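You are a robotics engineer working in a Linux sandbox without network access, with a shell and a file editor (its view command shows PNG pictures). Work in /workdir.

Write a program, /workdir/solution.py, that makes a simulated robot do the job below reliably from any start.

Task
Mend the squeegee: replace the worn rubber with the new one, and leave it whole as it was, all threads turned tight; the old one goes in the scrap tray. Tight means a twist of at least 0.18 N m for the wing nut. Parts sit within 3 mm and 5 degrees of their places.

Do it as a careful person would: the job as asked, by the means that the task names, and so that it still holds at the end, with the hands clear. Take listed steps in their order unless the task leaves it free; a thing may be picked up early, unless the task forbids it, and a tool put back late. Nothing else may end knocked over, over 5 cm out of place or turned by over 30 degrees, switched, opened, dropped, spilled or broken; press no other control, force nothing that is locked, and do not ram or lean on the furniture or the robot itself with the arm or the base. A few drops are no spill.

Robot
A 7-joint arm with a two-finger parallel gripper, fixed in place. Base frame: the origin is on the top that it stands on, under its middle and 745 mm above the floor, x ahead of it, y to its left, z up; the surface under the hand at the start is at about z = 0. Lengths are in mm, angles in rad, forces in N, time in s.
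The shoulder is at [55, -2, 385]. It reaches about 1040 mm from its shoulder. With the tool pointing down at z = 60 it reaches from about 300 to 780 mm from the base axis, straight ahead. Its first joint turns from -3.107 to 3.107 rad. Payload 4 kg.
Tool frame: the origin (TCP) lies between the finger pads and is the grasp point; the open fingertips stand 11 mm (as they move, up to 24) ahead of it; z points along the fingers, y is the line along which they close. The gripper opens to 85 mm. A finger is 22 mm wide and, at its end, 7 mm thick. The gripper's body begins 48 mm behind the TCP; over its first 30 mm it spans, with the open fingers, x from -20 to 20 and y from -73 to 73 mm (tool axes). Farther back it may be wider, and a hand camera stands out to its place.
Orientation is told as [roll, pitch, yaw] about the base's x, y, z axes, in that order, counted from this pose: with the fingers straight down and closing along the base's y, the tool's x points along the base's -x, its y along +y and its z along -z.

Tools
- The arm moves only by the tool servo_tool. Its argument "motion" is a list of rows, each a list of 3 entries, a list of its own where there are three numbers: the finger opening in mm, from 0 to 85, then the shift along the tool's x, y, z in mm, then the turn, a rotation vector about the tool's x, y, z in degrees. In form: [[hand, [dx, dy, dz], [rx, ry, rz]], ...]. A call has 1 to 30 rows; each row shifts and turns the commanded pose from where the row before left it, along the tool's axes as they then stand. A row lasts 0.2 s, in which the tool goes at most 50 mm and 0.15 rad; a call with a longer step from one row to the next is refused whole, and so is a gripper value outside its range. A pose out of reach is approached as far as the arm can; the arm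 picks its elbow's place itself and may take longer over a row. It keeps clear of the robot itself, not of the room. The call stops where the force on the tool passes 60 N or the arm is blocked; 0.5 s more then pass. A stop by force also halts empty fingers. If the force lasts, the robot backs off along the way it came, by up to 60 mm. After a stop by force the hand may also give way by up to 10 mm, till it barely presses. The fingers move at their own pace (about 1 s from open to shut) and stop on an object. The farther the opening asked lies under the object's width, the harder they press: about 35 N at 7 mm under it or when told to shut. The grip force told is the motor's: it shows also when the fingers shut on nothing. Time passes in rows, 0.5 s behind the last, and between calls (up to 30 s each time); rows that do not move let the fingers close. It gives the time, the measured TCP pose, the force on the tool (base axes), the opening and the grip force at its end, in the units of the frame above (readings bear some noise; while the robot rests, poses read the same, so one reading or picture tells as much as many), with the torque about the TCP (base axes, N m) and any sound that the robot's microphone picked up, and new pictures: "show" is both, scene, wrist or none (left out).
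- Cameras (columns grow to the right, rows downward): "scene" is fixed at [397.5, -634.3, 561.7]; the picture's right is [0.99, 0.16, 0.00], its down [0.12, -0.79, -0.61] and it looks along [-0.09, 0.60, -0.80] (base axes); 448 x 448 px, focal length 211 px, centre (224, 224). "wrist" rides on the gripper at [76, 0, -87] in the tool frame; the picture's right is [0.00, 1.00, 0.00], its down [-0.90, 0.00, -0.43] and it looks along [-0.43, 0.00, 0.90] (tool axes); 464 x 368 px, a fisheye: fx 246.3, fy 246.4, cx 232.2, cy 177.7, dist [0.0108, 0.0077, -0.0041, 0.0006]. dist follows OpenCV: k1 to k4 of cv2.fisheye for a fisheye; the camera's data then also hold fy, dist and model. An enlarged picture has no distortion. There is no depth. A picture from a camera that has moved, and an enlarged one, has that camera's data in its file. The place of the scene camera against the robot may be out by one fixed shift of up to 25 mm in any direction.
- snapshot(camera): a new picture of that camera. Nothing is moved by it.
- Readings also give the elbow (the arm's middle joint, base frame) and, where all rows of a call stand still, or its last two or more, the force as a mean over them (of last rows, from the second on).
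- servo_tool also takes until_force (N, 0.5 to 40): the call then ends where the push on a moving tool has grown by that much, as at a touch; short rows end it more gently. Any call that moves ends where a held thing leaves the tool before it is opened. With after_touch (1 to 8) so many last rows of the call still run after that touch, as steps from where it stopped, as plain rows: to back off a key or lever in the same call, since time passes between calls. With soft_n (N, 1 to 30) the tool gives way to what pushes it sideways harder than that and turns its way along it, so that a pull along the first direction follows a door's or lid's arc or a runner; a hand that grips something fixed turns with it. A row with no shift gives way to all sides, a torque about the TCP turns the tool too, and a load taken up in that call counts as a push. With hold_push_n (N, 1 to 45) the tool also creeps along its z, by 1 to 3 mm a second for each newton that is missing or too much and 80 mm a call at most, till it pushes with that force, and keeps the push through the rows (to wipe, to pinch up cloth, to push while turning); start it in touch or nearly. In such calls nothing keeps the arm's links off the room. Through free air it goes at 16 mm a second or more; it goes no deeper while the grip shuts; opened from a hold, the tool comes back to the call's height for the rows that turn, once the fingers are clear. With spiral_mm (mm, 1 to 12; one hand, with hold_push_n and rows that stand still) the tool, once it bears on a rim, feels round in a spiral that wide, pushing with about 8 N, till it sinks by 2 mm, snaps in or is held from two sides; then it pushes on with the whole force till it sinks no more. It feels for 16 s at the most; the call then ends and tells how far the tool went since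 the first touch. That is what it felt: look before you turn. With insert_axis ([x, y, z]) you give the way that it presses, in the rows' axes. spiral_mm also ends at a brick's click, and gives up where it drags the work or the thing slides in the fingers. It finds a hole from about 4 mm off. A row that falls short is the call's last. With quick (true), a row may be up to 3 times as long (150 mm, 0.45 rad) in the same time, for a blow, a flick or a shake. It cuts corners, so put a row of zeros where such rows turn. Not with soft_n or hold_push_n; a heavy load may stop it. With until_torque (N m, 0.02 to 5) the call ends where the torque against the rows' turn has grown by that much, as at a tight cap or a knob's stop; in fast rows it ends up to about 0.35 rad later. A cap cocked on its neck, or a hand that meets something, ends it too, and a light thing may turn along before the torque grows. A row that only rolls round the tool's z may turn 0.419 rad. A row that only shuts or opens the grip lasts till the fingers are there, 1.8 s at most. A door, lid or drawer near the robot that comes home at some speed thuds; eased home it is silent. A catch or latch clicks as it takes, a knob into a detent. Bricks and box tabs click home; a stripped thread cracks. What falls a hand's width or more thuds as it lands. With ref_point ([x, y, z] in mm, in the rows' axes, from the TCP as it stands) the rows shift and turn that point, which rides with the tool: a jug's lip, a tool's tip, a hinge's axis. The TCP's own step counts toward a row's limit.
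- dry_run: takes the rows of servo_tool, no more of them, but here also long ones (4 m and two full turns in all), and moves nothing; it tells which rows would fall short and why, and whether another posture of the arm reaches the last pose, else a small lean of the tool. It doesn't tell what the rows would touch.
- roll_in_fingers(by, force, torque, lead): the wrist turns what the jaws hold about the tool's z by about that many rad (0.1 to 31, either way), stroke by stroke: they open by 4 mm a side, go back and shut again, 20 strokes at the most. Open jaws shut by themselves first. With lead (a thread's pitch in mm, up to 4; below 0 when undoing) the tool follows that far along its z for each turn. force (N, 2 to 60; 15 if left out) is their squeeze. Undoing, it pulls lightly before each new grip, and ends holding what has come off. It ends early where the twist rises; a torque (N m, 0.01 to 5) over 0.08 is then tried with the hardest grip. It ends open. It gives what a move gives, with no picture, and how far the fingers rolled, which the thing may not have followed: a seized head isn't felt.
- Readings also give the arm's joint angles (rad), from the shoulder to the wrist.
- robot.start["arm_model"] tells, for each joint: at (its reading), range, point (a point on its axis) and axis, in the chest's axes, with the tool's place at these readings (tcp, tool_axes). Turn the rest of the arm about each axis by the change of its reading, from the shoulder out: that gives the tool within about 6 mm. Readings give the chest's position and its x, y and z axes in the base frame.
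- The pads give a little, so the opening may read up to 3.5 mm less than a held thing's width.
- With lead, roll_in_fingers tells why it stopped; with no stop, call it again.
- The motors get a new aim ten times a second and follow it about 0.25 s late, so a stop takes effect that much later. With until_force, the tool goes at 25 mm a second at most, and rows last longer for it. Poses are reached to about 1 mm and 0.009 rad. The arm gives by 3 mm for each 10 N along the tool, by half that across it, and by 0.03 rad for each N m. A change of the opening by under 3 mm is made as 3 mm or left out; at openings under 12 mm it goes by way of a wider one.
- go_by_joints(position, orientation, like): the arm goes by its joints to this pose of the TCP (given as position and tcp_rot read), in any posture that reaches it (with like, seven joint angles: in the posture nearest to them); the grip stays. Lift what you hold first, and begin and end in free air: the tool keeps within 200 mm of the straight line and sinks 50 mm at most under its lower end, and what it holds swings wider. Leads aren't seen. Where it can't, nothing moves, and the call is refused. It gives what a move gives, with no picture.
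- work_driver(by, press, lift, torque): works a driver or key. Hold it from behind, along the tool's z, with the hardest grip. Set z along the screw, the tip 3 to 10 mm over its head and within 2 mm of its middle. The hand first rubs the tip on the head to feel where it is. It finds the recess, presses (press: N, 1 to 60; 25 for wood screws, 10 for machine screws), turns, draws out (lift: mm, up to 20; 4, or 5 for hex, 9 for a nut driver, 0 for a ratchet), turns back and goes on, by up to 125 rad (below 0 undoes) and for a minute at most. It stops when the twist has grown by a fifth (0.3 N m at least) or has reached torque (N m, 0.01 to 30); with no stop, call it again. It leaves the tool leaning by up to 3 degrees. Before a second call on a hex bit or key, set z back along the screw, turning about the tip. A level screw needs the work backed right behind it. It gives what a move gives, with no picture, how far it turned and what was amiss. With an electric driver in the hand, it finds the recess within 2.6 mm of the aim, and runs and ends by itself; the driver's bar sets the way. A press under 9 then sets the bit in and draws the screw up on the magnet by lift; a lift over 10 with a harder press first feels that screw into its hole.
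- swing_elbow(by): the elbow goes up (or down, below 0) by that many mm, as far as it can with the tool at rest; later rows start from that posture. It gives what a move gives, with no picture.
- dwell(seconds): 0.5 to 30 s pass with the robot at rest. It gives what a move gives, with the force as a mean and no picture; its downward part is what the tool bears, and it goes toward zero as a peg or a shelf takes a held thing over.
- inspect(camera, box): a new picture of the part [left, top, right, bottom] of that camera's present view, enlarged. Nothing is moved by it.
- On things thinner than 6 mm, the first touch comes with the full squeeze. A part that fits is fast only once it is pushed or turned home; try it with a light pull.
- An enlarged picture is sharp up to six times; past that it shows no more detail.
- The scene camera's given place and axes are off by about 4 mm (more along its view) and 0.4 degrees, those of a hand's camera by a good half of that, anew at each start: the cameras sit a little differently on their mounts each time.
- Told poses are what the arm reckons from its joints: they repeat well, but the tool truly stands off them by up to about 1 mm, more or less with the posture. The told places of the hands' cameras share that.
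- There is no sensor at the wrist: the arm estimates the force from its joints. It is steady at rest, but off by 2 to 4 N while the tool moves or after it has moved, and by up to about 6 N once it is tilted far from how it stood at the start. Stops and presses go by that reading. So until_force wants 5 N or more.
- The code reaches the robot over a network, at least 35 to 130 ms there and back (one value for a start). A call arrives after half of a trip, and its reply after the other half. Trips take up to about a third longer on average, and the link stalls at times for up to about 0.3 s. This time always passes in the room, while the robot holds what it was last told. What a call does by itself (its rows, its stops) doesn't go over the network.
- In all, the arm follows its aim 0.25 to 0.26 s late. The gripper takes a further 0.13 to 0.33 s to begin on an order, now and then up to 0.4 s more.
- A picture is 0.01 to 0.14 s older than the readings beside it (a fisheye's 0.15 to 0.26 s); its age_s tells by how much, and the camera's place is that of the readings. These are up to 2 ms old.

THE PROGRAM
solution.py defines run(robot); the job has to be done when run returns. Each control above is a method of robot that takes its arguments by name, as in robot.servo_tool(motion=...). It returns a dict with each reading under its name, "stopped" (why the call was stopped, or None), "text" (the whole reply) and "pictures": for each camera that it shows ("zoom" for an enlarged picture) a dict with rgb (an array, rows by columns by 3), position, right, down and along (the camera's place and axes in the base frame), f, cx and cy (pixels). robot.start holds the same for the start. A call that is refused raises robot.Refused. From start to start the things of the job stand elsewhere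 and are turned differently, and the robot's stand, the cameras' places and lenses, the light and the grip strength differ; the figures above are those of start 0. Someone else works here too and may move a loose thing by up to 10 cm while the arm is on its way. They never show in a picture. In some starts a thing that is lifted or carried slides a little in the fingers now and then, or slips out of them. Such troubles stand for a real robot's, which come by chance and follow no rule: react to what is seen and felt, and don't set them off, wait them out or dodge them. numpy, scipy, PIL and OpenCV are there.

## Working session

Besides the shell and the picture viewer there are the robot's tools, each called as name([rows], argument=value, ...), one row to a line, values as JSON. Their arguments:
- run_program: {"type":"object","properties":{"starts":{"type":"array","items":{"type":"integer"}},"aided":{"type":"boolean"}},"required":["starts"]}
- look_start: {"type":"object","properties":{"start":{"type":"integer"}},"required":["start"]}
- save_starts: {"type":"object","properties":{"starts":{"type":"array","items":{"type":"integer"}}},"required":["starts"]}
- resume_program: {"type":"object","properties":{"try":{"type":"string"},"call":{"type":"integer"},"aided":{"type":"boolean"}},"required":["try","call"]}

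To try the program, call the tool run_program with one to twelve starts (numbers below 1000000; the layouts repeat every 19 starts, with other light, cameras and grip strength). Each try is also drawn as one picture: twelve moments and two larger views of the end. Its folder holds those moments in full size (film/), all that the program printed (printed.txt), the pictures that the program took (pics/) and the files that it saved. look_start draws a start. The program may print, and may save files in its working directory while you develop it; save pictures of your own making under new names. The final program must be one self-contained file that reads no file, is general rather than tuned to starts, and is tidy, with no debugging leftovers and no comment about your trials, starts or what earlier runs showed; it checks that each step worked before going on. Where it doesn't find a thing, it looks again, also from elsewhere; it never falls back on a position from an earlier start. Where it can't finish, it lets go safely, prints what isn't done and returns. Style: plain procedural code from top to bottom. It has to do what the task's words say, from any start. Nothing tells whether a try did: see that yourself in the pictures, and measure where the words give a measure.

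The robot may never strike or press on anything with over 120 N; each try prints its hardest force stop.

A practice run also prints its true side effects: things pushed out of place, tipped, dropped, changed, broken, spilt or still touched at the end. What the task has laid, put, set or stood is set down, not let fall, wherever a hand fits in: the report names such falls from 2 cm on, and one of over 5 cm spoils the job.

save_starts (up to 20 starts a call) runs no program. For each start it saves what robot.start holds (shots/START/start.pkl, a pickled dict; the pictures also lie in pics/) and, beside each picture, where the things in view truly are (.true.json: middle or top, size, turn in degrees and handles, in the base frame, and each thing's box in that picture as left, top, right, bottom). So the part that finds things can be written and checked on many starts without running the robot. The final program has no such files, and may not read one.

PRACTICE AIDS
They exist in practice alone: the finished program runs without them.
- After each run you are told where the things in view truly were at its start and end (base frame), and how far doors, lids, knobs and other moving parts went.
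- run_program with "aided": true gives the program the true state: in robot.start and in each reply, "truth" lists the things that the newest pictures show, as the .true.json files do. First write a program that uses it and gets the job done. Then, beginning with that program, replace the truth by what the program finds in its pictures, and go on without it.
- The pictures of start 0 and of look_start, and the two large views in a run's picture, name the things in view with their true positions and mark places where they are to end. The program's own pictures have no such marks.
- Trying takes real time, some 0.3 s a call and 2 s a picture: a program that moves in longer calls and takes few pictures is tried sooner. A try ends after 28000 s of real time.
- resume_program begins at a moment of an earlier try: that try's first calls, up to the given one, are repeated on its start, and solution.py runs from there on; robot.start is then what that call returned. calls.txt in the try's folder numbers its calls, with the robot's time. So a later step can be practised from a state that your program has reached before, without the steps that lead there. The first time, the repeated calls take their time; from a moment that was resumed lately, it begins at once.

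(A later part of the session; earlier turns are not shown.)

```bash
cd /workdir && cat p2.py
```

```text
# Shapes. A shape has edge samples (point, direction, radius if it is the outline of something round, group),
# colour samples (point, colour) and convex solids (planes) that hide what lies behind them.

def shape(groups=(), faces=(), solids=()):
    edges = [np.c_[e[:, :7], np.full(len(e), k)] for k, group in enumerate(groups) for e in group]
    return {"edges": np.vstack([np.zeros((0, 8)), *edges]), "faces": np.vstack([np.zeros((0, 4)), *faces]), "solids": list(solids)}


def placed(part, T):
    edges, faces, back = part["edges"], part["faces"], np.linalg.inv(T)
    return {"edges": np.c_[apply(T, edges[:, :3]), edges[:, 3:6] @ T[:3, :3].T, edges[:, 6:]],
            "faces": np.c_[apply(T, faces[:, :3]), faces[:, 3]], "solids": [planes @ back for planes in part["solids"]]}


def joined(*parts):
    groups = [[p["edges"][p["edges"][:, 7] == k]] for p in parts for k in np.unique(p["edges"][:, 7])]
    return shape(groups, [p["faces"] for p in parts], [s for p in parts for s in p["solids"]])


def solid(points):
    return np.unique(np.round(ConvexHull(points).equations, 6), axis=0)


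def block(xs, ys, zs):
    return solid([[x, y, z] for x in xs for y in ys for z in zs])


def straight(a, b, n, radius=0.0):
    a, b = np.array(a, float), np.array(b, float)
    part = (np.arange(n)[:, None] + 0.5) / n
    return np.c_[a + (b - a) * part, np.tile((b - a) / np.linalg.norm(b - a), (n, 1)), radius * np.ones(n)]


def ring(centre, radius, n):
    a = (np.arange(n) + 0.5) * 2 * math.pi / n
    return np.c_[centre + radius * np.c_[np.cos(a), np.sin(a), 0 * a], -np.sin(a), np.cos(a), 0 * a, 0 * a]


def round_outline(a, b, n, radius):
    return np.vstack([straight(a, b, n, radius), straight(a, b, n, -radius)])


def patch(xs, ys, z, colour):
    return np.array([[x, y, z, colour] for x in xs for y in ys], float)


def slab_shape(name, ys, thickness, bore, lanes, colour, levels):
    """A strip with three holes; its origin is under the middle hole."""
    sides = [straight([-110, y, z], [110, y, z], 22 if z else 11) for y in ys for z in (0, thickness)]
    ends = [straight([x, ys[0], z], [x, ys[1], z], 10 if z else 4) for x in (-110, 110) for z in (0, thickness)]
    holes = [ring([x, 0, thickness], bore, 12) for x in STUDS]
    brim = block((-110.8, 110.8), (ys[0] - 0.8, ys[1] + 0.8), (thickness - 1.2, thickness - 0.6))
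    leans = [turn(a * side, b * side, 0) for a, b in ((0.45, 0), (0.75, 0), (1.57, 0), (0, 0.25)) for side in (-1, 1)]
    stances = [shift(0, 0, z) for z in (0, 20, 42)]
    stances += [shift(0, 0, z) @ T @ shift(0, -np.mean(ys), 0) for T in leans for z in (14, 30, 46)]
    part = shape([sides, ends, holes], [patch((-100, -55, -20, 20, 55, 100), lanes, thickness, colour)],
                 [block((-110, 110), ys, (0, thickness)), brim])
    return dict(part, name=name, width=ys[1] - ys[0], middle=(ys[0] + ys[1]) / 2, span=110, cell=2.5, distance=115, sure=0.55,
                freedom=[6, 6, 12, 0.25, 0.12, 0.05], stances=stances, levels=levels)


def hub_shape():
    """The round part of a wing nut; its origin is the middle of its underside."""
    top, foot = ring([0, 0, HUB], 5.45, 16), ring(STILL, 6.9, 16)
    bore = [ring([0, 0, HUB], 3.2, 24), ring(STILL, 3.2, 24)]
    flanks = round_outline(STILL, [0, 0, HUB], 4, np.linspace(6.7, 5.6, 4))
    return shape([bore, [top, foot, flanks]], [], [solid(np.vstack([top, foot])[:, :3])])


def nut_shape():
    wings = []
    for side in (-1, 1):
        rims = [np.array([[side * x, y, z] for x, z in WING]) for y in (-1.8, 1.8)]
        edges = [straight(a, b, math.ceil(np.linalg.norm(b - a) / 2.5)) for rim in rims for a, b in zip(rim, rim[1:])]
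        wings.append(shape([edges], [], [solid(np.vstack(rims))]))
    leans = ((0, 0, 0), (5, 0.85, 0), (7, 1.71, 0), (9, 2.0, 0), (18.5, math.pi, 0), (5.5, 0, 0.85))
    stances = [shift(0, 0, level + z) @ turn(a, b, 0) for level in (0, 28, 47) for z, a, b in leans]
    stances.append(shift(0, 0, 17) @ turn(0, 1.62, 0))
    core = [[side * x, 0, z] for side in (-1, 1) for x, z in ((4.5, 5), (9, 7), (12, 10), (13.5, 14))]
    return dict(joined(hub_shape(), *wings), name="a wing nut", span=17, cell=0.7, distance=76, sure=0.5,
                freedom=[3, 3, 3, 0.12, 0.12, 0.12], stances=stances, levels=(0.0, NUT_SEAT), core=core)


def stud_shape():
    """A stud where it comes through the bar; its origin is level with the bar's top."""
    tip = ring([0, 0, STUD_TOP - NUT_SEAT], 2.05, 24)
    return shape([[ring(STILL, 3.35, 64)], [tip, round_outline([0, 0, 1], [0, 0, 6], 6, 3.0)]], [],
                 [solid(np.vstack([ring(STILL, 2.9, 12), ring([0, 0, 6.5], 2.9, 12), tip])[:, :3])])


def body_shape():
    """The squeegee without rubber, bar and nuts; its origin is on the table under the middle stud."""
    plate = [straight([-110, -14, PLATE], [110, -14, PLATE], 30)] + [straight([x, -14, PLATE], [x, 28, PLATE], 12) for x in (-110, 110)]
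    studs = [e for x in STUDS for e in (ring([x, 0, STUD_TOP], 2.05, 12), round_outline([x, 0, 26], [x, 0, STUD_TOP - 2], 10, 3.0))]
    solids = [block((-110, 110), (-14, 85), (16, PLATE)), block((-110, 110), (30, 85), (PLATE, 52))]
    solids += [solid(np.vstack([ring([x, 0, z], 2.9, 8) for z in (PLATE, STUD_TOP)])[:, :3]) for x in STUDS]
    return shape([plate, studs], [patch(np.linspace(-95, 95, 8), (42, 57, 72), 52, ORANGE)], solids)


def tray_shape():
    sides = [straight([-125, y, 25], [125, y, 25], 20) for y in (-55, 55)]
    ends = [straight([x, -45, 25], [x, 45, 25], 10) for x in (-135, 135)]
    faces = [patch(np.linspace(-120, 120, 7), (-47, 47), 22, RED), patch((-127, 127), (-25, 0, 25), 22, RED)]
    return dict(shape([sides, ends], faces), name="the scrap tray", span=135, cell=4.0, distance=200, sure=0.4,
                freedom=[8, 8, 0, 0, 0, 0.06], stances=[np.eye(4)], levels=(0.0,))


def whole_shape():
    """The squeegee as it looks from afar."""
    sides = [straight([-105, y, z], [105, y, z], 20) for y, z in ((-12, NUT_SEAT), (12, NUT_SEAT), (-36, BAR_SEAT))]
    ends = [straight([x, a, z], [x, b, z], 6) for x in (-110, 110) for a, b, z in ((-12, 12, NUT_SEAT), (-36, -14, BAR_SEAT))]
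    faces = [patch(np.linspace(-95, 95, 8), (45, 70), 52, ORANGE), patch((-103, -45, -30, 30, 45, 103), (-5, 5), NUT_SEAT, GREY)]
    return dict(shape([sides, ends], faces), span=110, cell=3.0)


def hand_corners(opening):
    """Corners of the pads, the links and the gripper's body, in the tool frame."""
    tip, gap = tip_length(opening), opening / 2
    pad = [(11, gap, tip), (11, gap + 7, tip), (11, gap, tip - 38), (11, gap + 7, tip - 38)]
    link = [(8, gap + 4, tip - 12), (8, gap + 13, tip - 18), (16, gap + 4, tip - 45), (16, gap + 18, tip - 40),
            (20, 10, -60), (20, 50 + 0.27 * opening, -55)]
    pieces = [[[x * s, y * side, z] for x, y, z in piece for s in (-1, 1)] for piece in (pad, link) for side in (-1, 1)]
    return pieces + [[[x, y, z] for x in (-20, 20) for y in (-45, 45) for z in (-80, -48)]]


def hand_outline(opening):
    """The outermost points of the fingertips, the gripper, the wrist and the camera, in the tool frame."""
    tip, gap = tip_length(opening), opening / 2
    fingers = [(max(11, back / 2.5), gap + np.interp(back, [8, 16, 40], [7, 12, 18]), tip - back) for back in range(0, 41, 8)]
    rims = [(11, gap, tip), *fingers, (20, 50 + 0.27 * opening, -48), *((40, 40, z) for z in (-85, -130, -240))]
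    camera = [[x, y, z] for x in (60, 105) for y in (-45, 45) for z in (-75, -120)]
    return np.array([[x * s, y * side, z] for x, y, z in rims for s in (-1, 0, 1) for side in (-1, 1)] + camera)


GREY, GREEN, ORANGE, RED = range(4)
STUDS = (-75.0, 0.0, 75.0)
TRAY_FLOOR, PLATE, BAR_SEAT, NUT_SEAT, STUD_TOP, HUB = 4.0, 24.0, 33.0, 45.0, 52.8, 9.6
WING = ((6.4, 2.2), (11.7, 4.4), (16.8, 11.9), (16.2, 16.5), (14.5, 18.4), (11.0, 18.5), (9.5, 17.0), (5.3, 9.4))
BAR = slab_shape("the clamp bar", (-12, 12), 12, 3.4, (-6, 6), GREY, (0.0, BAR_SEAT))
NEW_RUBBER = slab_shape("the new rubber", (-36, 14), 9, 3.5, (-28, -11, 8), GREEN, (0.0, PLATE))
OLD_RUBBER = slab_shape("the worn rubber", (-36, 14), 9, 3.5, (-11, 8), ORANGE, (0.0, TRAY_FLOOR, PLATE))
NUT = nut_shape()
STUD = stud_shape()
BODY = body_shape()
WHOLE = whole_shape()
TRAY = tray_shape()


# Seeing.

eyes = {}


def set_up_cameras(pictures):
    """Notes where the cameras are, and their colour cast, as most of the room is grey."""
    for camera, picture in pictures.items():
        rgb = picture["rgb"].reshape(-1, 3).astype(np.float32) + 1
        rgb = rgb[rgb.mean(1) > np.median(rgb.mean(1))]
        eyes[camera] = {"gains": np.median(rgb.mean(1, keepdims=True) / rgb, axis=0), "error": np.eye(4)}
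        eyes[camera]["wide"] = make_view(picture, camera)
    eyes["wrist"]["in tool"] = np.linalg.inv(here()) @ eyes["wrist"]["wide"]["told"]


def make_view(picture, camera):
    axes = Rotation.from_matrix(np.c_[picture["right"], picture["down"], picture["along"]]).as_matrix()
    return {"rgb": cv2.GaussianBlur(picture["rgb"].astype(np.float32) * eyes[camera]["gains"], (0, 0), 0.9),
            "camera": camera, "told": pose(picture["position"], axes), "f": picture["f"],
            "middle": np.array([picture["cx"], picture["cy"]]) - 0.5, "fisheye": picture.get("model") == "fisheye",
            "hidden": [solid(apply(here(), piece)) for piece in hand_corners(arm["reply"]["grip_width"])]}


def wide_view(camera):
    arm["reply"] = arm["robot"].dwell(seconds=0.5)
    return make_view(arm["robot"].snapshot(camera=camera)["pictures"][camera], camera)


def look(points, camera="wrist"):
    """An enlarged view that holds the points."""
    arm["reply"] = arm["robot"].dwell(seconds=0.5)
    wide = eyes[camera]["wide"]
    pixels = project(dict(wide, told=here() @ eyes[camera]["in tool"]) if camera == "wrist" else wide, points)
    size = np.array(wide["rgb"].shape[1::-1])
    low = np.clip(pixels.min(0) - 4, 0, size - 40)
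    high = np.clip(pixels.max(0) + 4, low + 40, size)
    reply = arm["robot"].inspect(camera=camera, box=[int(edge) for edge in (*low, *high)])
    return make_view(reply["pictures"]["zoom"], camera)


def dyed(view, points):
    """The view with red and blue swapped within the outline of the points."""
    hull = cv2.convexHull(np.clip(project(view, points), -9999, 9999).astype(np.int32))
    mask = cv2.fillConvexPoly(np.zeros(view["rgb"].shape[:2], np.uint8), hull, 1)
    return dict(view, rgb=np.where(mask[..., None], view["rgb"][..., ::-1], view["rgb"]))


def around(T, radius):
    return ring(T[:3, 3], radius, 16)[:, :3]


def camera_of(view):
    return view["told"] @ eyes[view["camera"]]["error"]


def project(view, points):
    p = apply(np.linalg.inv(camera_of(view)), points)
    depth = np.maximum(p[..., 2:], 1e-3)
    if view["fisheye"]:
        aside = np.linalg.norm(p[..., :2], axis=-1, keepdims=True) + 1e-9
        depth = aside / np.arctan2(aside, p[..., 2:])
    return view["middle"] + view["f"] * p[..., :2] / depth


def sample(view, points):
    """The colours at a grid of points in space."""
    pixels = np.clip(project(view, points), -9, 9999).astype(np.float32)
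    return cv2.remap(view["rgb"], pixels, None, cv2.INTER_LINEAR, borderMode=cv2.BORDER_REPLICATE)


def colour_classes(rgb):
    r, g, b = np.moveaxis(rgb + 4.0, -1, 0)
    grey = np.maximum(np.maximum(r, g), b) < 1.45 * np.minimum(np.minimum(r, g), b)
    green, orange = (g > 1.25 * r) & (g > 1.1 * b), (r > 1.22 * g) & (r > 1.65 * b) & (g > 1.3 * b)
    return np.stack([grey, green, orange, (r > 2.0 * g) & (g < 1.35 * b)]).astype(np.float32)


def unhidden(points, eye, solids):
    clear = np.ones(len(points), bool)
    for planes in solids:
        rate = (eye - points) @ planes[:, :3].T
        cross = -(points @ planes[:, :3].T + planes[:, 3] + 0.15) / np.where(np.abs(rate) < 1e-9, 1e-9, rate)
        clear &= np.where(rate <= -1e-9, cross, 0.0).max(1, initial=0.0) >= np.where(rate > -1e-9, cross, 1.0).min(1)
    return clear


def in_picture(view, points):
    pixels = project(view, points)
    return np.all((pixels > 3) & (pixels < np.array(view["rgb"].shape[1::-1]) - 4), axis=-1)


def visible(part, T, view, framed=True):
    """The part's samples that the view shows, in the base frame. Edges gain their normal across the line of sight."""
    world, eye = placed(part, T), camera_of(view)[:3, 3]
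    edges, faces = world["edges"], world["faces"]
    across = np.cross(edges[:, 3:6], edges[:, :3] - eye) / np.linalg.norm(edges[:, :3] - eye, axis=1, keepdims=True)
    sine = np.linalg.norm(across, axis=1, keepdims=True) + 1e-9
    edges = np.c_[edges[:, :3] + edges[:, 6:7] * across / sine, edges[:, 3:6], across / sine, edges[:, 7]][sine[:, 0] > 0.2]
    faces = faces[(eye - faces[:, :3]) @ T[:3, 2] > 0.3 * np.linalg.norm(eye - faces[:, :3], axis=1)]
    points = np.vstack([edges[:, :3], faces[:, :3]])
    keep = unhidden(points, eye, world["solids"] + (view["hidden"] if framed else []))
    if framed:
        keep &= in_picture(view, points)
    return edges[keep[:len(edges)]], faces[keep[len(edges):]]


def edge_offsets(view, edges, reach):
    """For each edge sample, how far off (mm) the picture's likeliest edge lies, and a weight from 0 to 1."""
    points, along, across = edges[:, :3], edges[:, 3:6], edges[:, 6:9]
    pixel = np.median(np.linalg.norm(points - camera_of(view)[:3, 3], axis=1)) / view["f"]
    reach = max(reach, 1.2 * pixel)
    pixel = max(pixel, reach / 12)
    steps = np.arange(-math.ceil(2.2 * reach / pixel) - 2, math.ceil(2.2 * reach / pixel) + 3) * pixel
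    lines = [sample(view, (points + side * pixel * along)[:, None] + steps[:, None] * across[:, None]) for side in (-1.5, 0, 1.5)]
    profile = sum(lines) / 3
    slope = np.linalg.norm(profile[:, 2:] - profile[:, :-2], axis=2) / 2
    sideways = np.linalg.norm(lines[2] - lines[0], axis=2)[:, 1:-1] / 3
    strength = edge_strength(slope, profile[:, 1:-1]) * (slope ** 2 / (slope ** 2 + sideways ** 2 + 1e-6)) ** 2
    before, peak, after = slope[:, :-2], slope[:, 1:-1], slope[:, 2:]
    offset = steps[2:-2] + pixel * np.clip((after - before) / np.maximum(4 * peak - 2 * before - 2 * after, 1e-6), -0.5, 0.5)
    weight = strength[:, 1:-1] * ((peak >= before) & (peak > after)) * np.exp(-0.5 * (offset / reach) ** 2)
    best = np.arange(len(points)), (weight * peak ** 0.3).argmax(1)
    return offset[best], weight[best]


def edge_strength(slope, rgb):
    return np.tanh((slope / (rgb.mean(-1) + 40) / 0.03) ** 1.5)


def refine(part, guess, views, freedom, reaches):
    """Fits the part's edges to the views. freedom tells how far (mm, rad; part's axes) the guess may be out."""
    T = guess
    for reach in reaches:
        H = np.diag((np.array(freedom) + 1e-6) ** -2.0)
        pull = -H @ untwist(np.linalg.inv(guess) @ T)
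        for view in views:
            edges, _ = visible(part, T, view)
            if len(edges):
                offset, weight = edge_offsets(view, edges, reach)
                normal = edges[:, 6:9] @ T[:3, :3]
                J = np.c_[normal, np.cross(apply(np.linalg.inv(T), edges[:, :3]), normal)]
                H = H + J.T @ (J * weight[:, None]) / (2 * reach) ** 2
                pull = pull + J.T @ (weight * offset) / (2 * reach) ** 2
        T = T @ twist(np.linalg.solve(H, pull))
    return T


def agreement(part, T, views, reach=0.35):
    """How well the views bear out the part at this pose, from 0 to 1. Each group of edges has to be there.

    A part's core, if it has one, has to look grey from any side."""
    weights, groups, colours = [], [], []
    for view in views:
        if "core" in part and colour_classes(sample(view, apply(T, [part["core"]])))[GREY].mean() < 0.3:
            return 0.0
        edges, faces = visible(part, T, view)
        if len(edges):
            weights += list(edge_offsets(view, edges, reach)[1])
            groups += list(edges[:, 9])
        if len(faces):
            colours += list(colour_classes(sample(view, faces[None, :, :3])[0])[faces[:, 3].astype(int), np.arange(len(faces))])
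    weights, groups = np.array(weights), np.array(groups)
    means = [weights[groups == k].mean() + 0.01 for k in set(groups) if np.sum(groups == k) >= 5]
    if not means or len(part["faces"]) and not colours:
        return 0.0
    return float(np.exp(np.mean(np.log(means))) * min(1.0, len(weights) / 30) * (np.mean(colours) if colours else 1.0))


def plan_maps(view, centre, cells, cell):
    """The view laid on a level plane: twelve maps of edges by direction, then one for each colour."""
    ticks = (np.arange(3 * (2 * cells + 1)) - 3 * cells - 1) * cell / 3
    grid = centre + np.stack(np.broadcast_arrays(ticks[None], ticks[:, None], 0.0), -1)
    rgb, inside, kernel = cv2.GaussianBlur(sample(view, grid), (0, 0), 0.7), in_picture(view, grid), np.ones((3, 3))
    gx, gy = (cv2.Sobel(rgb, cv2.CV_32F, d, 1 - d, scale=0.125) for d in (1, 0))
    xx, yy, xy = (gx * gx).sum(2), (gy * gy).sum(2), (gx * gy).sum(2)
    slope, normal = np.sqrt(xx + yy), np.arctan2(2 * xy, xx - yy)
    strength = edge_strength(slope, rgb) * (slope > 0.7 * cv2.dilate(slope, kernel)) * inside
    edges = np.stack([cv2.dilate(strength * np.maximum(-np.cos(normal - k * math.pi / 6), 0) ** 3, kernel) for k in range(12)])
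    maps = np.concatenate([edges - 0.5 * edges.mean(0), colour_classes(rgb) * inside]).astype(np.float32)
    return np.stack([cv2.GaussianBlur(m, (0, 0), 2.0)[1::3, 1::3] for m in maps])


def sweep(part, guesses, view, reach, cell, count):
    """Slides each guess level by up to reach, and gives the likeliest distinct poses."""
    centre, eye = np.mean([T[:3, 3] for T in guesses], axis=0), camera_of(view)[:3, 3]
    slack = math.ceil(reach / cell)
    size = math.ceil(1.5 * np.linalg.norm(part["edges"][:, :3], axis=1).max() / cell)
    windows = np.lib.stride_tricks.sliding_window_view(plan_maps(view, centre, slack + size, cell), (2 * slack + 1,) * 2, axis=(1, 2))

    def on_plane(points):
        return (eye + (points - eye) * (centre[2] - eye[2]) / (points[:, 2:] - eye[2]) - centre)[:, :2] / cell

    def mean_map(layers, samples):
        x, y = np.clip(np.round(on_plane(samples[:, :3])).astype(int) + size, 0, 2 * size).T
        return windows[layers.astype(int), y, x].mean(0)

    found = []
    for T in guesses:
        edges, faces = visible(part, T, view, framed=False)
        if len(part["faces"]) and not len(faces):
            continue
        way = on_plane(edges[:, :3] + edges[:, 3:6]) - on_plane(edges[:, :3])
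        layers = np.round(np.arctan2(way[:, 1], way[:, 0]) * 12 / math.pi) % 12
        groups = [edges[:, 9] == k for k in set(edges[:, 9])]
        score = np.exp(np.mean([np.log(np.maximum(mean_map(layers[g], edges[g]), 0) + 0.08) for g in groups], axis=0))
        if len(faces):
            score *= mean_map(12 + faces[:, 3], faces)
        peaks = np.argwhere((score >= cv2.dilate(score, np.ones((3, 3)))) & (score > 0.6 * score.max()))
        for y, x in peaks[np.argsort(-score[tuple(peaks.T)])[:3]]:
            step = (np.array([x, y]) - slack) * cell * (T[2, 3] - eye[2]) / (centre[2] - eye[2])
            found.append((score[y, x], shift(*step, 0) @ T))
    chosen, marks = [], part["edges"][::7, :3]
    for _, T in sorted(found, key=first, reverse=True):
        if len(chosen) < count and all(np.abs(apply(T, marks) - apply(other, marks)).max() > 3.5 * cell for other in chosen):
            chosen.append(T)
    return chosen


def spun(part, T, stances=(np.eye(4),)):
    """Guesses for a part near T that may be turned any way about the vertical."""
    return [flat(T[:3, 3], a) @ stance for stance in stances for a in np.arange(0, 2 * math.pi, 2.6 * part["cell"] / part["span"])]


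def polish(part, T, views, freedom, reach):
    """Fits, and fits again from places near by while that agrees better. Gives the agreement and the pose."""
    def fitted(guess):
        found = refine(part, guess, views, freedom, np.geomspace(reach, 0.3, 7))
        return agreement(part, found, views), found

    best, nudges = fitted(T), [twist(side * step) for step in np.diag(freedom) if step.any() for side in (-0.5, 0.5)]
    for _ in range(4):
        other = max((fitted(best[1] @ nudge) for nudge in nudges), key=first)
        if other[0] < best[0] + 0.02:
            break
        best = other
    return best


def best_fit(part, guesses, view, reach, cell, freedom, tries=8):
    """Sweeps and fits the likeliest places. Gives the agreement and the pose."""
    fits = [refine(part, T, [view], freedom, np.geomspace(1.3 * cell, 0.4, 7)) for T in sweep(part, guesses, view, reach, cell, tries)]
    fits.sort(key=lambda T: -agreement(part, T, [view], 0.6))
    return max((polish(part, T, [view], freedom, cell) for T in fits[:2]), key=first, default=(0.0, guesses[0]))


def colour_spots(view, colour):
    """Places within the arm's reach that show a patch of this colour, the clearest first."""
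    ticks = np.arange(-900, 901, 6.0)
    grid = np.stack(np.broadcast_arrays(ticks[None], ticks[:, None], 25.0), -1)
    mask = colour_classes(sample(view, grid))[colour] * in_picture(view, grid).astype(np.float32)
    score = cv2.GaussianBlur(mask, (0, 0), 8) - cv2.GaussianBlur(mask, (0, 0), 32)
    peaks = (score >= cv2.dilate(score, np.ones((25, 25)))) & (score > 0.06) & (np.linalg.norm(grid, axis=2) < 950)
    return [shift(x, y, 0) for x, y, _ in grid[peaks][np.argsort(-score[peaks])]]
```

```bash
cd /workdir && cat show.py t24.py devlog.py mk.sh ed.py trial.py; ls runs/023 runs/023/763 | head -40
```

```text
"""show.py cols scale run:call[,call..] ...  -- the pictures of these calls with the fits made on them"""
exec(open('/workdir/dev.py').read())
ims=[]
for arg in sys.argv[3:]:
    run,calls=arg.split(':'); run=run.replace('/','_start'); setup(run); Fs=fits(run); L=load(run)
    for c in calls.split(','):
        k=int(c)
        while not L[k][2].get('pictures'): k-=1
        mine=[f for f in Fs if k in f['calls']]; v=view_at(run,k); best={}
        for f in mine:
            key=f['part'] if isinstance(f['part'],str) else len(f['part']['edges'])
            if key not in best or (len(f['calls']),f['q'])>(len(best[key]['calls']),best[key]['q']): best[key]=f
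            eyes['wrist']['error']=f['error']
        a=overlay(v,[(PARTS[f['part']] if isinstance(f['part'],str) else f['part'],f['T']) for f in best.values()],1,text=' '.join('%.2f'%f['q'] for f in best.values()))
        b=np.zeros((464,464,3),np.uint8); b[:a.shape[0],:a.shape[1]]=a[:464,:464]; ims.append(b)
mont(ims,'/workdir/tmp/a.png',int(sys.argv[1]),float(sys.argv[2]))
exec(open('/workdir/dev.py').read())
run,a,b=sys.argv[1].replace('/','_start'),int(sys.argv[2]),int(sys.argv[3])
L=load(run); setup(run); F=[f['frame'] for f in fits(run) if f['frame'] is not None and max(f['calls'])<=b][-1]; bench['frame']=F
for k in range(a,b+1):
    n,kw,r=L[k]
    if 'position' not in r: print(k,n,r['text'][:200].replace('\n',' ') if n=='dry_run' else ''); continue
    arm['reply']=r; T=on_bench(here()); m=kw.get('motion',[])
    print(k,n,len(m),m[-1] if m else '',{x:y for x,y in kw.items() if x not in('motion','show')},T[:3,3].round(1),'z',T[:3,2].round(2),'y',T[:3,1].round(2),'w',r['grip_width'],'F',r['contact_force'],(r['stopped'] or '')[:40],np.round(r['joint angles'],1) if len(sys.argv)>4 else '')


import pickle as _pickle, os as _os, traceback as _tb, time as _time
class _Logged:
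    def __init__(self, robot):
        self._r = robot; self.start = robot.start; self.Refused = robot.Refused; self.log = [('start', {}, robot.start)]
    def __getattr__(self, name):
        f = getattr(self._r, name)
        def call(**kw):
            r = f(**kw)
            self.log.append((name, kw, r))
            if name == 'swing_elbow': note('   SWING', self.log[-2][2].get('elbow'), r['elbow'], r['stopped'], _short(r))
            if name == 'servo_tool':
                odd = [l for l in r['text'].split('\n') if ('sound' in l or 'heard' in l or 'reach' in l or 'short' in l) and not l.startswith('stopped')]
                odd = [l.replace('out of reach, approached as far as the arm can', 'REACH').replace('(1 is at the shoulder)', '') for l in odd]
                if r['stopped'] or odd: note('   STOP', (r['stopped'] or '').split(';')[0].replace('stopped in ', '').replace('the force on the tool changed by as much as was asked', 'touch'), odd, _short(r))
            return r
        return call
_LOG, _ROBOT, _FITS, _DEPTH = [], [], [], [0]
_START = int(_os.getcwd().split('start')[-1]) if 'start' in _os.getcwd() else -1
def _short(r):
    return 'p %s F %s Tz %s w %s j %s' % (r['position'], r['contact_force'], r['wrist_torque'][2], r['grip_width'], np.round(r['joint angles'], 1).tolist())
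def _fmt(x):
    if isinstance(x, np.ndarray) and x.shape == (4, 4):
        T = on_bench(x) if 'frame' in bench else x
        return '<%.1f %.1f %.1f y%.1f t%.1f>' % (*T[:3, 3], math.degrees(yaw_of(T)), math.degrees(tilt_of(T)))
    if isinstance(x, dict): return x.get('name', 'model' if 'edges' in x else 'view')
    if isinstance(x, (tuple, list)): return '(' + ' '.join(_fmt(y) for y in x[:6]) + ')'
    if isinstance(x, (np.ndarray, float)): return str(np.round(x, 2).tolist())
    return str(x)[:150]
def note(*a):
    _LOG.append('%d %.0f ' % (len(_ROBOT[0].log) - 1, arm.get('reply', {}).get('clock', 0)) + ' ' * _DEPTH[0] + ' '.join(_fmt(x) for x in a))
    with open('notes.txt', 'a') as f: f.write(_LOG[-1] + '\n')
_NAMES = {'the clamp bar': 'clamp bar', 'the new rubber': 'new rubber', 'the worn rubber': 'worn rubber', 'a wing nut': 'wing nut', 'the scrap tray': 'scrap tray'}
def _true(thing, T):
    tr = next((r['truth'] for n, _, r in _ROBOT[0].log[::-1] if r.get('truth')), None)
    c = [x for x in tr or [] if x['name'] == _NAMES[thing['name']]]
    if not c: return ''
    mid = apply(T, (thing['edges'][:, :3].max(0) * [1, 1, 1] + thing['edges'][:, :3].min(0) * [1, 1, 0]) / 2)
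    n = min(c, key=lambda x: np.linalg.norm(x['centre'] - mid))
    return 'err %s yaw %.0f tilt %s' % (np.round(mid - n['centre'], 1).tolist(), (math.degrees(yaw_of(T)) - n['yaw'] + 90) % 180 - 90, n.get('tilt'))
def _wrap(name, before=False, extra=None, when=None):
    f = globals()[name]
    def g(*a, **k):
        if before: note('>', name, *a)
        _DEPTH[0] += 1
        try: out = f(*a, **k)
        finally: _DEPTH[0] -= 1
        if when is None or when(a, out): note(name, *([] if before else a[:1]), '=', out, *([extra(a, out)] if extra else []))
        return out
    globals()[name] = g
_make_view = make_view
def make_view(picture, camera):
    v = _make_view(picture, camera); v['call'] = len(_ROBOT[0].log) - 1; return v
_polish = polish
def polish(part, T, views, freedom, reach):
    out = _polish(part, T, views, freedom, reach)
    _FITS.append(dict(part=part.get('name') or {k: part[k] for k in ('edges', 'faces', 'solids')}, guess=T, q=out[0], T=out[1], calls=[v['call'] for v in views], error=eyes['wrist']['error'], frame=bench.get('frame')))
    return out
_st = lambda a, o: _short(arm['reply'])
_wrap('best_fit', when=lambda a, o: 'name' not in a[0])
_wrap('study', extra=lambda a, o: _true(a[0], o[1]))
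_wrap('calibrate', extra=lambda a, o: (untwist(eyes['wrist']['error']) * [1, 1, 1, 57, 57, 57], bench['frame'][:2, 3], math.degrees(yaw_of(bench['frame']))))
_wrap('measure_squeegee', extra=lambda a, o: (_FITS[-1]['q'], bench['frame'][:2, 3], math.degrees(yaw_of(bench['frame']))))
_wrap('go_to', when=lambda a, o: not o, extra=_st)
_wrap('untangle', when=lambda a, o: o, extra=_st)
_wrap('comes_tight', extra=_st); _wrap('borne_twist')
_wrap('check_hold', extra=lambda a, o: (_FITS[-1]['q'], untwist(np.linalg.inv(_FITS[-1]['guess']) @ _FITS[-1]['T']) * [1, 1, 1, 57, 57, 57], _true(a[0], here() @ a[0]['hold'])))
_wrap('take', extra=lambda a, o: (np.linalg.inv(a[0]['hold'])[:3, 3], 'lean', math.pi - tilt_of(a[0]['hold']), 'roll', present_roll(), _short(arm['reply'])) if 'hold' in a[0] else '')
_wrap('in_reach', when=lambda a, o: not o)
_wrap('comes_off', extra=_st)
_way_to = way_to
def way_to(T, hand):
    if arm['reply']['clock'] > _LIMIT[0]: _LIMIT[0] = 1e9; raise RuntimeError('dev limit')
    out = _way_to(T, hand); top = max(P[2, 3] for P in out) - max(here()[2, 3], T[2, 3])
    if top > 40 or (arm['load'] and top > 1): note('   lifted way', top, len(out), T)
    j = arm['reply']['joint angles']
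    return out
_LIMIT = [4000]
_wrap('sight_stud', extra=lambda a, o: ('in hand', untwist(np.linalg.inv(here() @ a[0]['hold']) @ o[1])[:2], _true(a[0], o[1])))
_wrap('stroke', extra=_st)
for _n in ('lower', 'screw_down'): _wrap(_n, extra=_st)
for _n in ('bare_place', 'slide_on_studs', 'set_down', 'set_on_stud', 'unscrew', 'pick_up_nut'): _wrap(_n)
for _n in ('transfer', 'park_nut', 'fit_nut', 'stand_nut', 'discover', 'rake'): _wrap(_n, before=True)
_holding = holding
def holding():
    had = arm['load']; out = _holding()
    if had and not out: note('LOST', had, had['pose'])
    return out
_search = search
def search(thing):
    note('SEARCH', thing, thing['pose'])
    for T in _search(thing):
        note('candidate', T); yield T
if _os.path.exists('/workdir/trial.py'): exec(open('/workdir/trial.py').read())
_run = run
def run(robot):
    lr = _Logged(robot); _ROBOT[:] = [lr]
    try:
        _run(lr)
    except Exception:
        _LOG.append(_tb.format_exc()); open('notes.txt', 'a').write(_LOG[-1]); raise
    finally:
        for n, kw, r in lr.log:
            for p in r.get('pictures', {}).values(): p['rgb'] = cv2.imencode('.png', p['rgb'])[1] if p['rgb'].ndim == 3 else p['rgb']
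        with open('log.pkl', 'wb') as f: _pickle.dump(lr.log, f)
        with open('fits.pkl', 'wb') as f: _pickle.dump(_FITS, f)
cat p1.py p2.py p3.py devlog.py > solution.py && python3 -m py_compile solution.py
def sub(s,a,b):
    assert s.count(a)==1,(s.count(a),a); return s.replace(a,b)
def between(s,a,b,new):
    assert s.count(a)==1,(s.count(a),a)
    i=s.index(a); j=s.index(b,i); return s[:i]+new+s[j:]
import random as _random
_rng = _random.Random(_START)
_lift0, _carry0, _rr = lift, carry, run_rows
_drop = {'on': False, 'done': {}}
_LIMIT[0] = 2600
_P = {'a wing nut': 0.22, 'the clamp bar': 0.4, 'the new rubber': 0.4, 'the worn rubber': 0.4}
def _arm_drop():
    t = arm['load']
    _drop['on'] = bool(t) and _drop['done'].get(id(t), 0) < 2 - (t['name'][4] in 'nw') and _rng.random() < _P[t['name']]
def run_rows(rows, **o):
    if _drop['on'] and arm['load'] and len(rows) > 1:
        _drop['on'] = False; t = arm['load']; _drop['done'][id(t)] = _drop['done'].get(id(t), 0) + 1
        k = _rng.randrange(len(rows) // 2 if _drop['lift'] else 1, len(rows) + 1)
        w = float(t['gripped'] + 8)
        _rr(rows[:k] + [[w, r[1], r[2]] for r in rows[k:k + 2]] + [[w, STILL, STILL]])
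        note('FORCED DROP', t, here() @ t['hold'])
        _rr([[0.0, STILL, STILL]])
        return 'dropped'
    return _rr(rows, **o)
def lift(h):
    _arm_drop(); _drop['lift'] = True
    try: return _lift0(h)
    finally: _drop['on'] = False
def carry(T):
    _arm_drop(); _drop['lift'] = False
    try: return _carry0(T)
    finally: _drop['on'] = Falsels: cannot access 'runs/023': No such file or directory
ls: cannot access 'runs/023/763': No such file or directory
```

View /workdir/tmp/a.png

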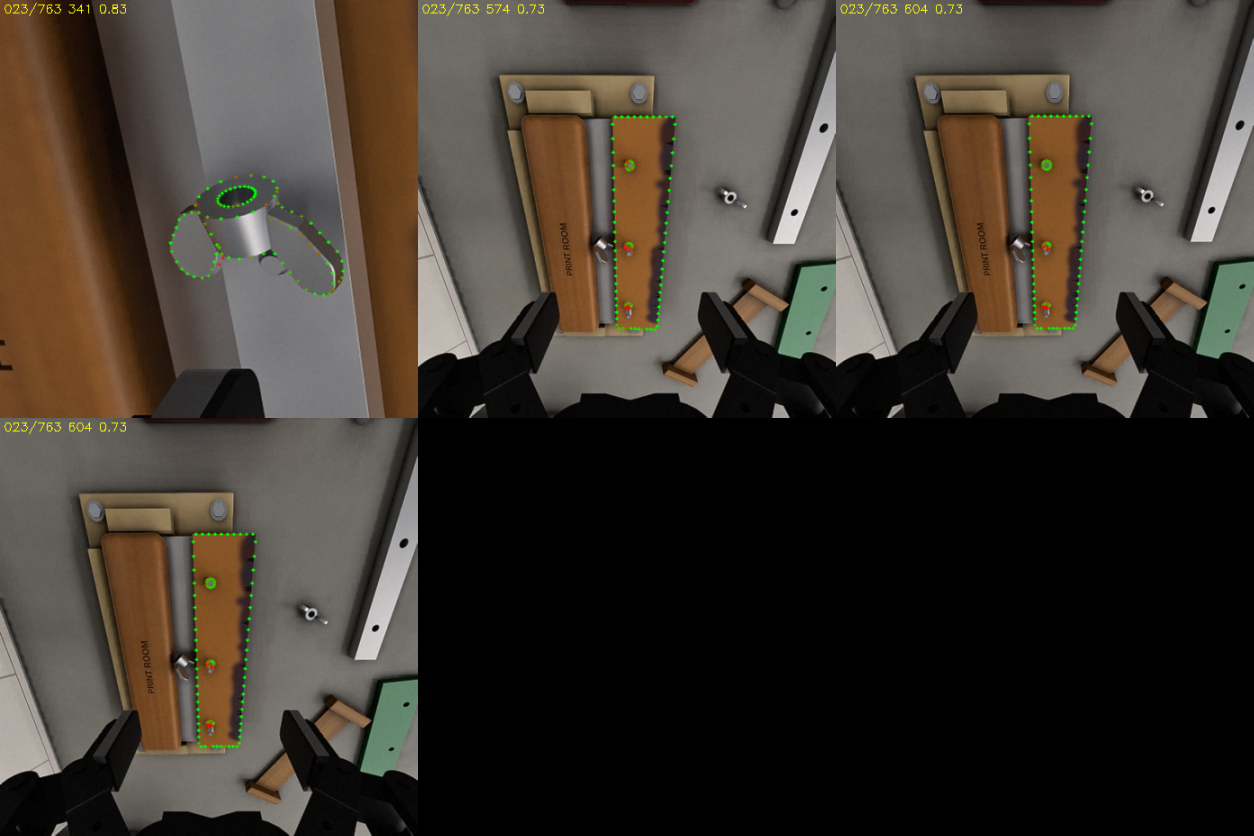

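```bash
cd /workdir && ls runs | tail -12; awk '$1>=560 && $1<=700' runs/023_start763/notes.txt | cut -c1-260; python3 show.py 3 0.9 023/763:634,637,645,654,660,670
```

```text
022_start766
022_start767
022_start768
022_start769
022_start770
022_start771
023_start763
023_start772
023_start773
023_start774
023_start777
023_start778
562 959 study the clamp bar = (0.93 <104.4 -173.7 0.0 y-179.8 t0.0>) err [-1.2, 0.6, 0.0] yaw 0 tilt 0
568 967 study the scrap tray = (0.83 <319.8 2.7 -0.0 y-0.1 t0.0>) err [-0.8, 3.0, -0.5] yaw -0 tilt 0
568 967 > transfer the worn rubber (<319.8 13.7 4.0 y-0.1 t0.0> <319.8 -8.3 4.0 y179.9 t0.0>)
574 975  study the worn rubber = (0.7 <-1.2 -0.3 24.0 y-0.3 t0.0>) err [-0.9, -0.0, -0.5] yaw -0 tilt 0
577 978      STOP row 4: touch () p [454.2, -146.3, 74.9] F [-1.0, -0.2, 2.9] Tz 0.08 w 57.3 j [-0.5, 0.8, -0.1, 2.0, 0.2, 0.3, 0.2]
580 983  take the worn rubber = False ([-4.19, -11.2, 51.3] lean 0.08 roll 0.37 p [452.6, -146.1, 121.0] F [0.7, 0.9, 0.0] Tz 0.04 w 57.3 j [-0.5, 0.7, -0.1, 2.0, 0.2, 0.4, 0.2])
580 983 transfer = False
586 990 study the scrap tray = (0.79 <319.8 2.0 -0.0 y0.4 t0.0>) err [-0.8, 2.4, -0.5] yaw 0 tilt 0
592 997 study the worn rubber = (0.7 <-0.8 -0.4 24.0 y-0.4 t0.0>) err [-0.6, -0.1, -0.5] yaw -0 tilt 0
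598 1005 study the scrap tray = (0.83 <319.7 2.8 -0.0 y-180.0 t0.0>) err [-0.9, 3.2, -0.5] yaw 0 tilt 0
598 1005 > transfer the worn rubber (<319.7 -8.2 4.0 y-180.0 t0.0> <319.7 13.8 4.0 y0.0 t0.0>)
604 1012  study the worn rubber = (0.73 <-1.0 -0.4 24.0 y-0.4 t0.0>) err [-0.8, -0.1, -0.5] yaw -0 tilt 0
609 1023  take the worn rubber = True ([-45.24, -11.35, 22.7] lean 0.0 roll 0.38 p [413.0, -145.9, 47.1] F [0.0, -1.9, 4.5] Tz 0.19 w 48.0 j [-0.4, 0.8, -0.0, 2.1, 0.2, 0.2, 0.2])
610 1025  FORCED DROP the worn rubber <-1.6 0.2 57.7 y-0.4 t0.1>
613 1030  LOST the worn rubber <-1.3 0.2 33.0 y-0.4 t0.0>
613 1030 transfer = False
619 1037 study the scrap tray = (0.82 <319.9 2.6 -0.0 y-0.1 t0.0>) err [-0.8, 2.9, -0.5] yaw -0 tilt 0
625 1044 study the worn rubber = (0.73 <-2.0 0.5 28.1 y-0.3 t9.8>) err [-1.7, 0.2, 0.7] yaw -0 tilt 11
631 1053 study the scrap tray = (0.8 <319.8 2.1 -0.0 y0.4 t0.0>) err [-0.9, 2.5, -0.5] yaw 0 tilt 0
631 1053 > transfer the worn rubber (<319.7 13.1 4.0 y0.4 t0.0> <319.9 -8.9 4.0 y-179.6 t0.0>)
637 1060  study the worn rubber = (0.73 <-2.0 0.5 28.1 y-0.3 t9.7>) err [-1.8, 0.2, 0.7] yaw -0 tilt 11
642 1069  take the worn rubber = True ([-45.12, -11.46, 22.69] lean 0.0 roll 0.51 p [412.0, -148.6, 48.5] F [-0.6, 1.7, 2.9] Tz 0.14 w 48.0 j [-0.7, 0.9, -0.2, 2.0, 0.1, 0.3, 0.5])
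647 1077   check_hold the worn rubber = True (0.84 [0.23, -0.02, -6.4, -0.25, 5.98, -0.28] err [-0.1, 0.4, 0.2] yaw 0 tilt 6)
650 1079       STOP row 14: touch () p [731.0, -132.9, 50.4] F [-0.5, 1.0, 1.9] Tz 0.02 w 48.6 j [-0.2, 1.2, -0.1, 1.0, 0.1, 0.9, 0.2]
650 1082   lower <271.6 1.5 27.3 y0.6 t174.1> = 23.08 p [731.0, -132.9, 50.4] F [-0.5, 1.0, 1.9] Tz 0.02 w 48.6 j [-0.2, 1.2, -0.1, 1.0, 0.1, 0.9, 0.2]
650 1082  set_down the worn rubber = False
654 1091   check_hold the worn rubber = True (0.91 [0.22, -0.92, -1.44, 0.21, 4.27, -0.07] err [-0.4, 0.2, 0.3] yaw 0 tilt 5)
657 1093       STOP row 19: touch () p [621.2, -315.5, 34.6] F [0.1, 0.6, 3.7] Tz 0.06 w 48.3 j [-0.3, 1.4, 0.6, 0.7, -0.5, 1.3, -2.5]
657 1098   lower <161.0 -181.4 21.6 y-179.9 t169.9> = 12.99 p [621.2, -315.5, 34.6] F [0.1, 0.6, 3.7] Tz 0.06 w 48.3 j [-0.3, 1.4, 0.6, 0.7, -0.5, 1.3, -2.5]
657 1098  set_down the worn rubber = False
658 1098     STOP row 3: touch () p [620.9, -316.0, 34.5] F [-0.6, 1.0, 1.4] Tz 0.16 w 48.3 j [-0.3, 1.4, 0.6, 0.7, -0.5, 1.3, -2.5]
660 1101 transfer = False
661 1101      SWING (448.1 -127.8 487.0) (430.1 -162.0 502.0) None p [624.0, -316.1, 78.8] F [0.2, -0.2, 0.2] Tz 0.02 w 60.5 j [-0.4, 1.3, 0.3, 0.7, -0.2, 1.3, -2.6]
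667 1113 study the scrap tray = (0.3 <318.4 4.9 -0.0 y-1.0 t0.0>) err [-0.2, 3.3, -0.5] yaw 0 tilt 0
667 1113 SEARCH the scrap tray <319.8 2.1 -0.0 y0.4 t0.0>
670 1117 candidate <317.2 11.6 -0.0 y178.6 t0.0>
676 1122 study the scrap tray = (0.34 <318.5 4.6 -0.0 y-1.0 t0.0>) err [-0.1, 3.0, -0.5] yaw 0 tilt 0
676 1122 candidate <317.3 11.7 -0.0 y-1.2 t0.0>
682 1128 study the scrap tray = (0.3 <318.4 4.6 -0.0 y179.0 t0.0>) err [-0.3, 2.9, -0.5] yaw -0 tilt 0
682 1128 candidate <317.3 11.7 -0.0 y178.8 t0.0>
688 1134 study the scrap tray = (0.35 <318.3 4.8 -0.0 y179.0 t0.0>) err [-0.4, 3.1, -0.5] yaw 0 tilt 0
```

View /workdir/tmp/a.png

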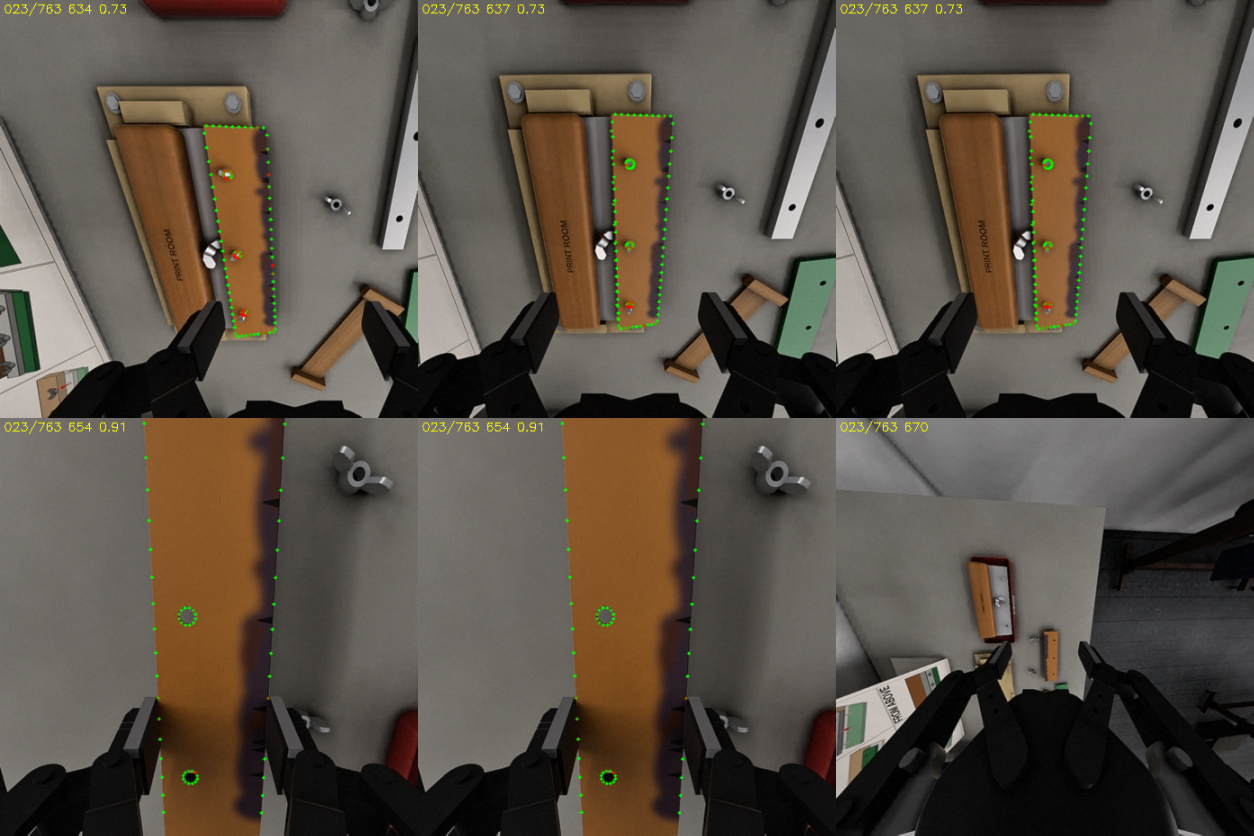

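```bash
cd /workdir && for d in runs/0*; do if [ -f $d/notes.txt ] && ! grep -q FORCED $d/notes.txt; then grep -H -A2 "LOST" $d/notes.txt | grep -v "^--" | grep -E "LOST|study" | cut -c6-170; fi; done | head -70; ls runs | cut -c1-3 | uniq -c | tr '\n' ' '
```

```text
009_start1/notes.txt:121 238   LOST a wing nut <-2.3 -62.4 0.0 y-76.6 t0.0>
009_start1/notes.txt-127 243  study a wing nut = (0.23 <0.9 -46.5 0.0 y-179.4 t0.0>) err [-0.9, -47.2, -50.8] yaw -0 tilt 2
009_start2/notes.txt:635 1193   LOST the new rubber <-82.1 -220.8 0.0 y-145.9 t0.0>
009_start2/notes.txt:1013 1953    LOST a wing nut <44.3 -43.1 0.0 y-69.4 t0.0>
009_start2/notes.txt-1019 1958   study a wing nut = (0.17 <29.2 -33.0 0.0 y-165.2 t0.0>) err [28.5, -30.5, -55.8] yaw 70 tilt 3
009_start4/notes.txt:777 1476    LOST a wing nut <-9.0 -59.4 0.0 y-75.3 t0.0>
009_start4/notes.txt-783 1480   study a wing nut = (0.09 <-13.9 -42.9 0.0 y-142.1 t0.0>) err [60.7, -31.9, -58.8] yaw 71 tilt 2
009_start4/notes.txt:909 1648   LOST a wing nut <38.3 -170.8 0.0 y-90.3 t0.0>
009_start8/notes.txt:217 389   LOST a wing nut <-77.8 -2.9 33.0 y114.6 t0.0>
009_start8/notes.txt-235 413  study a wing nut = (0.3 <-83.9 14.1 34.1 y-68.2 t9.0>) err [0.4, -16.7, -28.7] yaw -2 tilt 4
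011_start2/notes.txt:405 766   LOST the new rubber <0.1 -0.2 33.0 y-0.3 t0.0>
011_start8/notes.txt:573 1126   LOST a wing nut <156.1 -105.3 -0.0 y119.5 t0.0>
011_start8/notes.txt:840 1455   LOST a wing nut <155.3 -105.6 -0.0 y-29.7 t0.0>
015_start385/notes.txt:121 236   LOST a wing nut <-48.1 -12.4 33.0 y-60.6 t0.0>
015_start385/notes.txt-133 252  study a wing nut = (0.81 <-62.1 1.7 45.0 y123.4 t0.0>) 
015_start386/notes.txt:302 618  LOST the clamp bar <0.6 0.5 33.0 y0.2 t0.0>
015_start386/notes.txt-308 623 study the clamp bar = (0.77 <0.5 0.7 33.0 y0.2 t0.0>) 
015_start398/notes.txt:347 658  LOST the worn rubber <93.8 4.6 33.0 y0.5 t0.0>
015_start398/notes.txt-353 664 study the scrap tray = (0.78 <320.4 2.0 -0.0 y-179.8 t0.0>) 
015_start398/notes.txt:486 873  LOST the clamp bar <94.2 -175.4 0.0 y-0.6 t0.0>
015_start398/notes.txt-492 878 study the clamp bar = (0.95 <93.3 -182.5 0.0 y0.4 t0.0>) 
      1 002       1 003       1 004       6 005       8 006       6 007      12 008       6 009       1 010      12 011      12 012      12 013      12 014      12 015      12 016      12 017       4 018       4 019       6 020      10 021      12 022       6 023 
```

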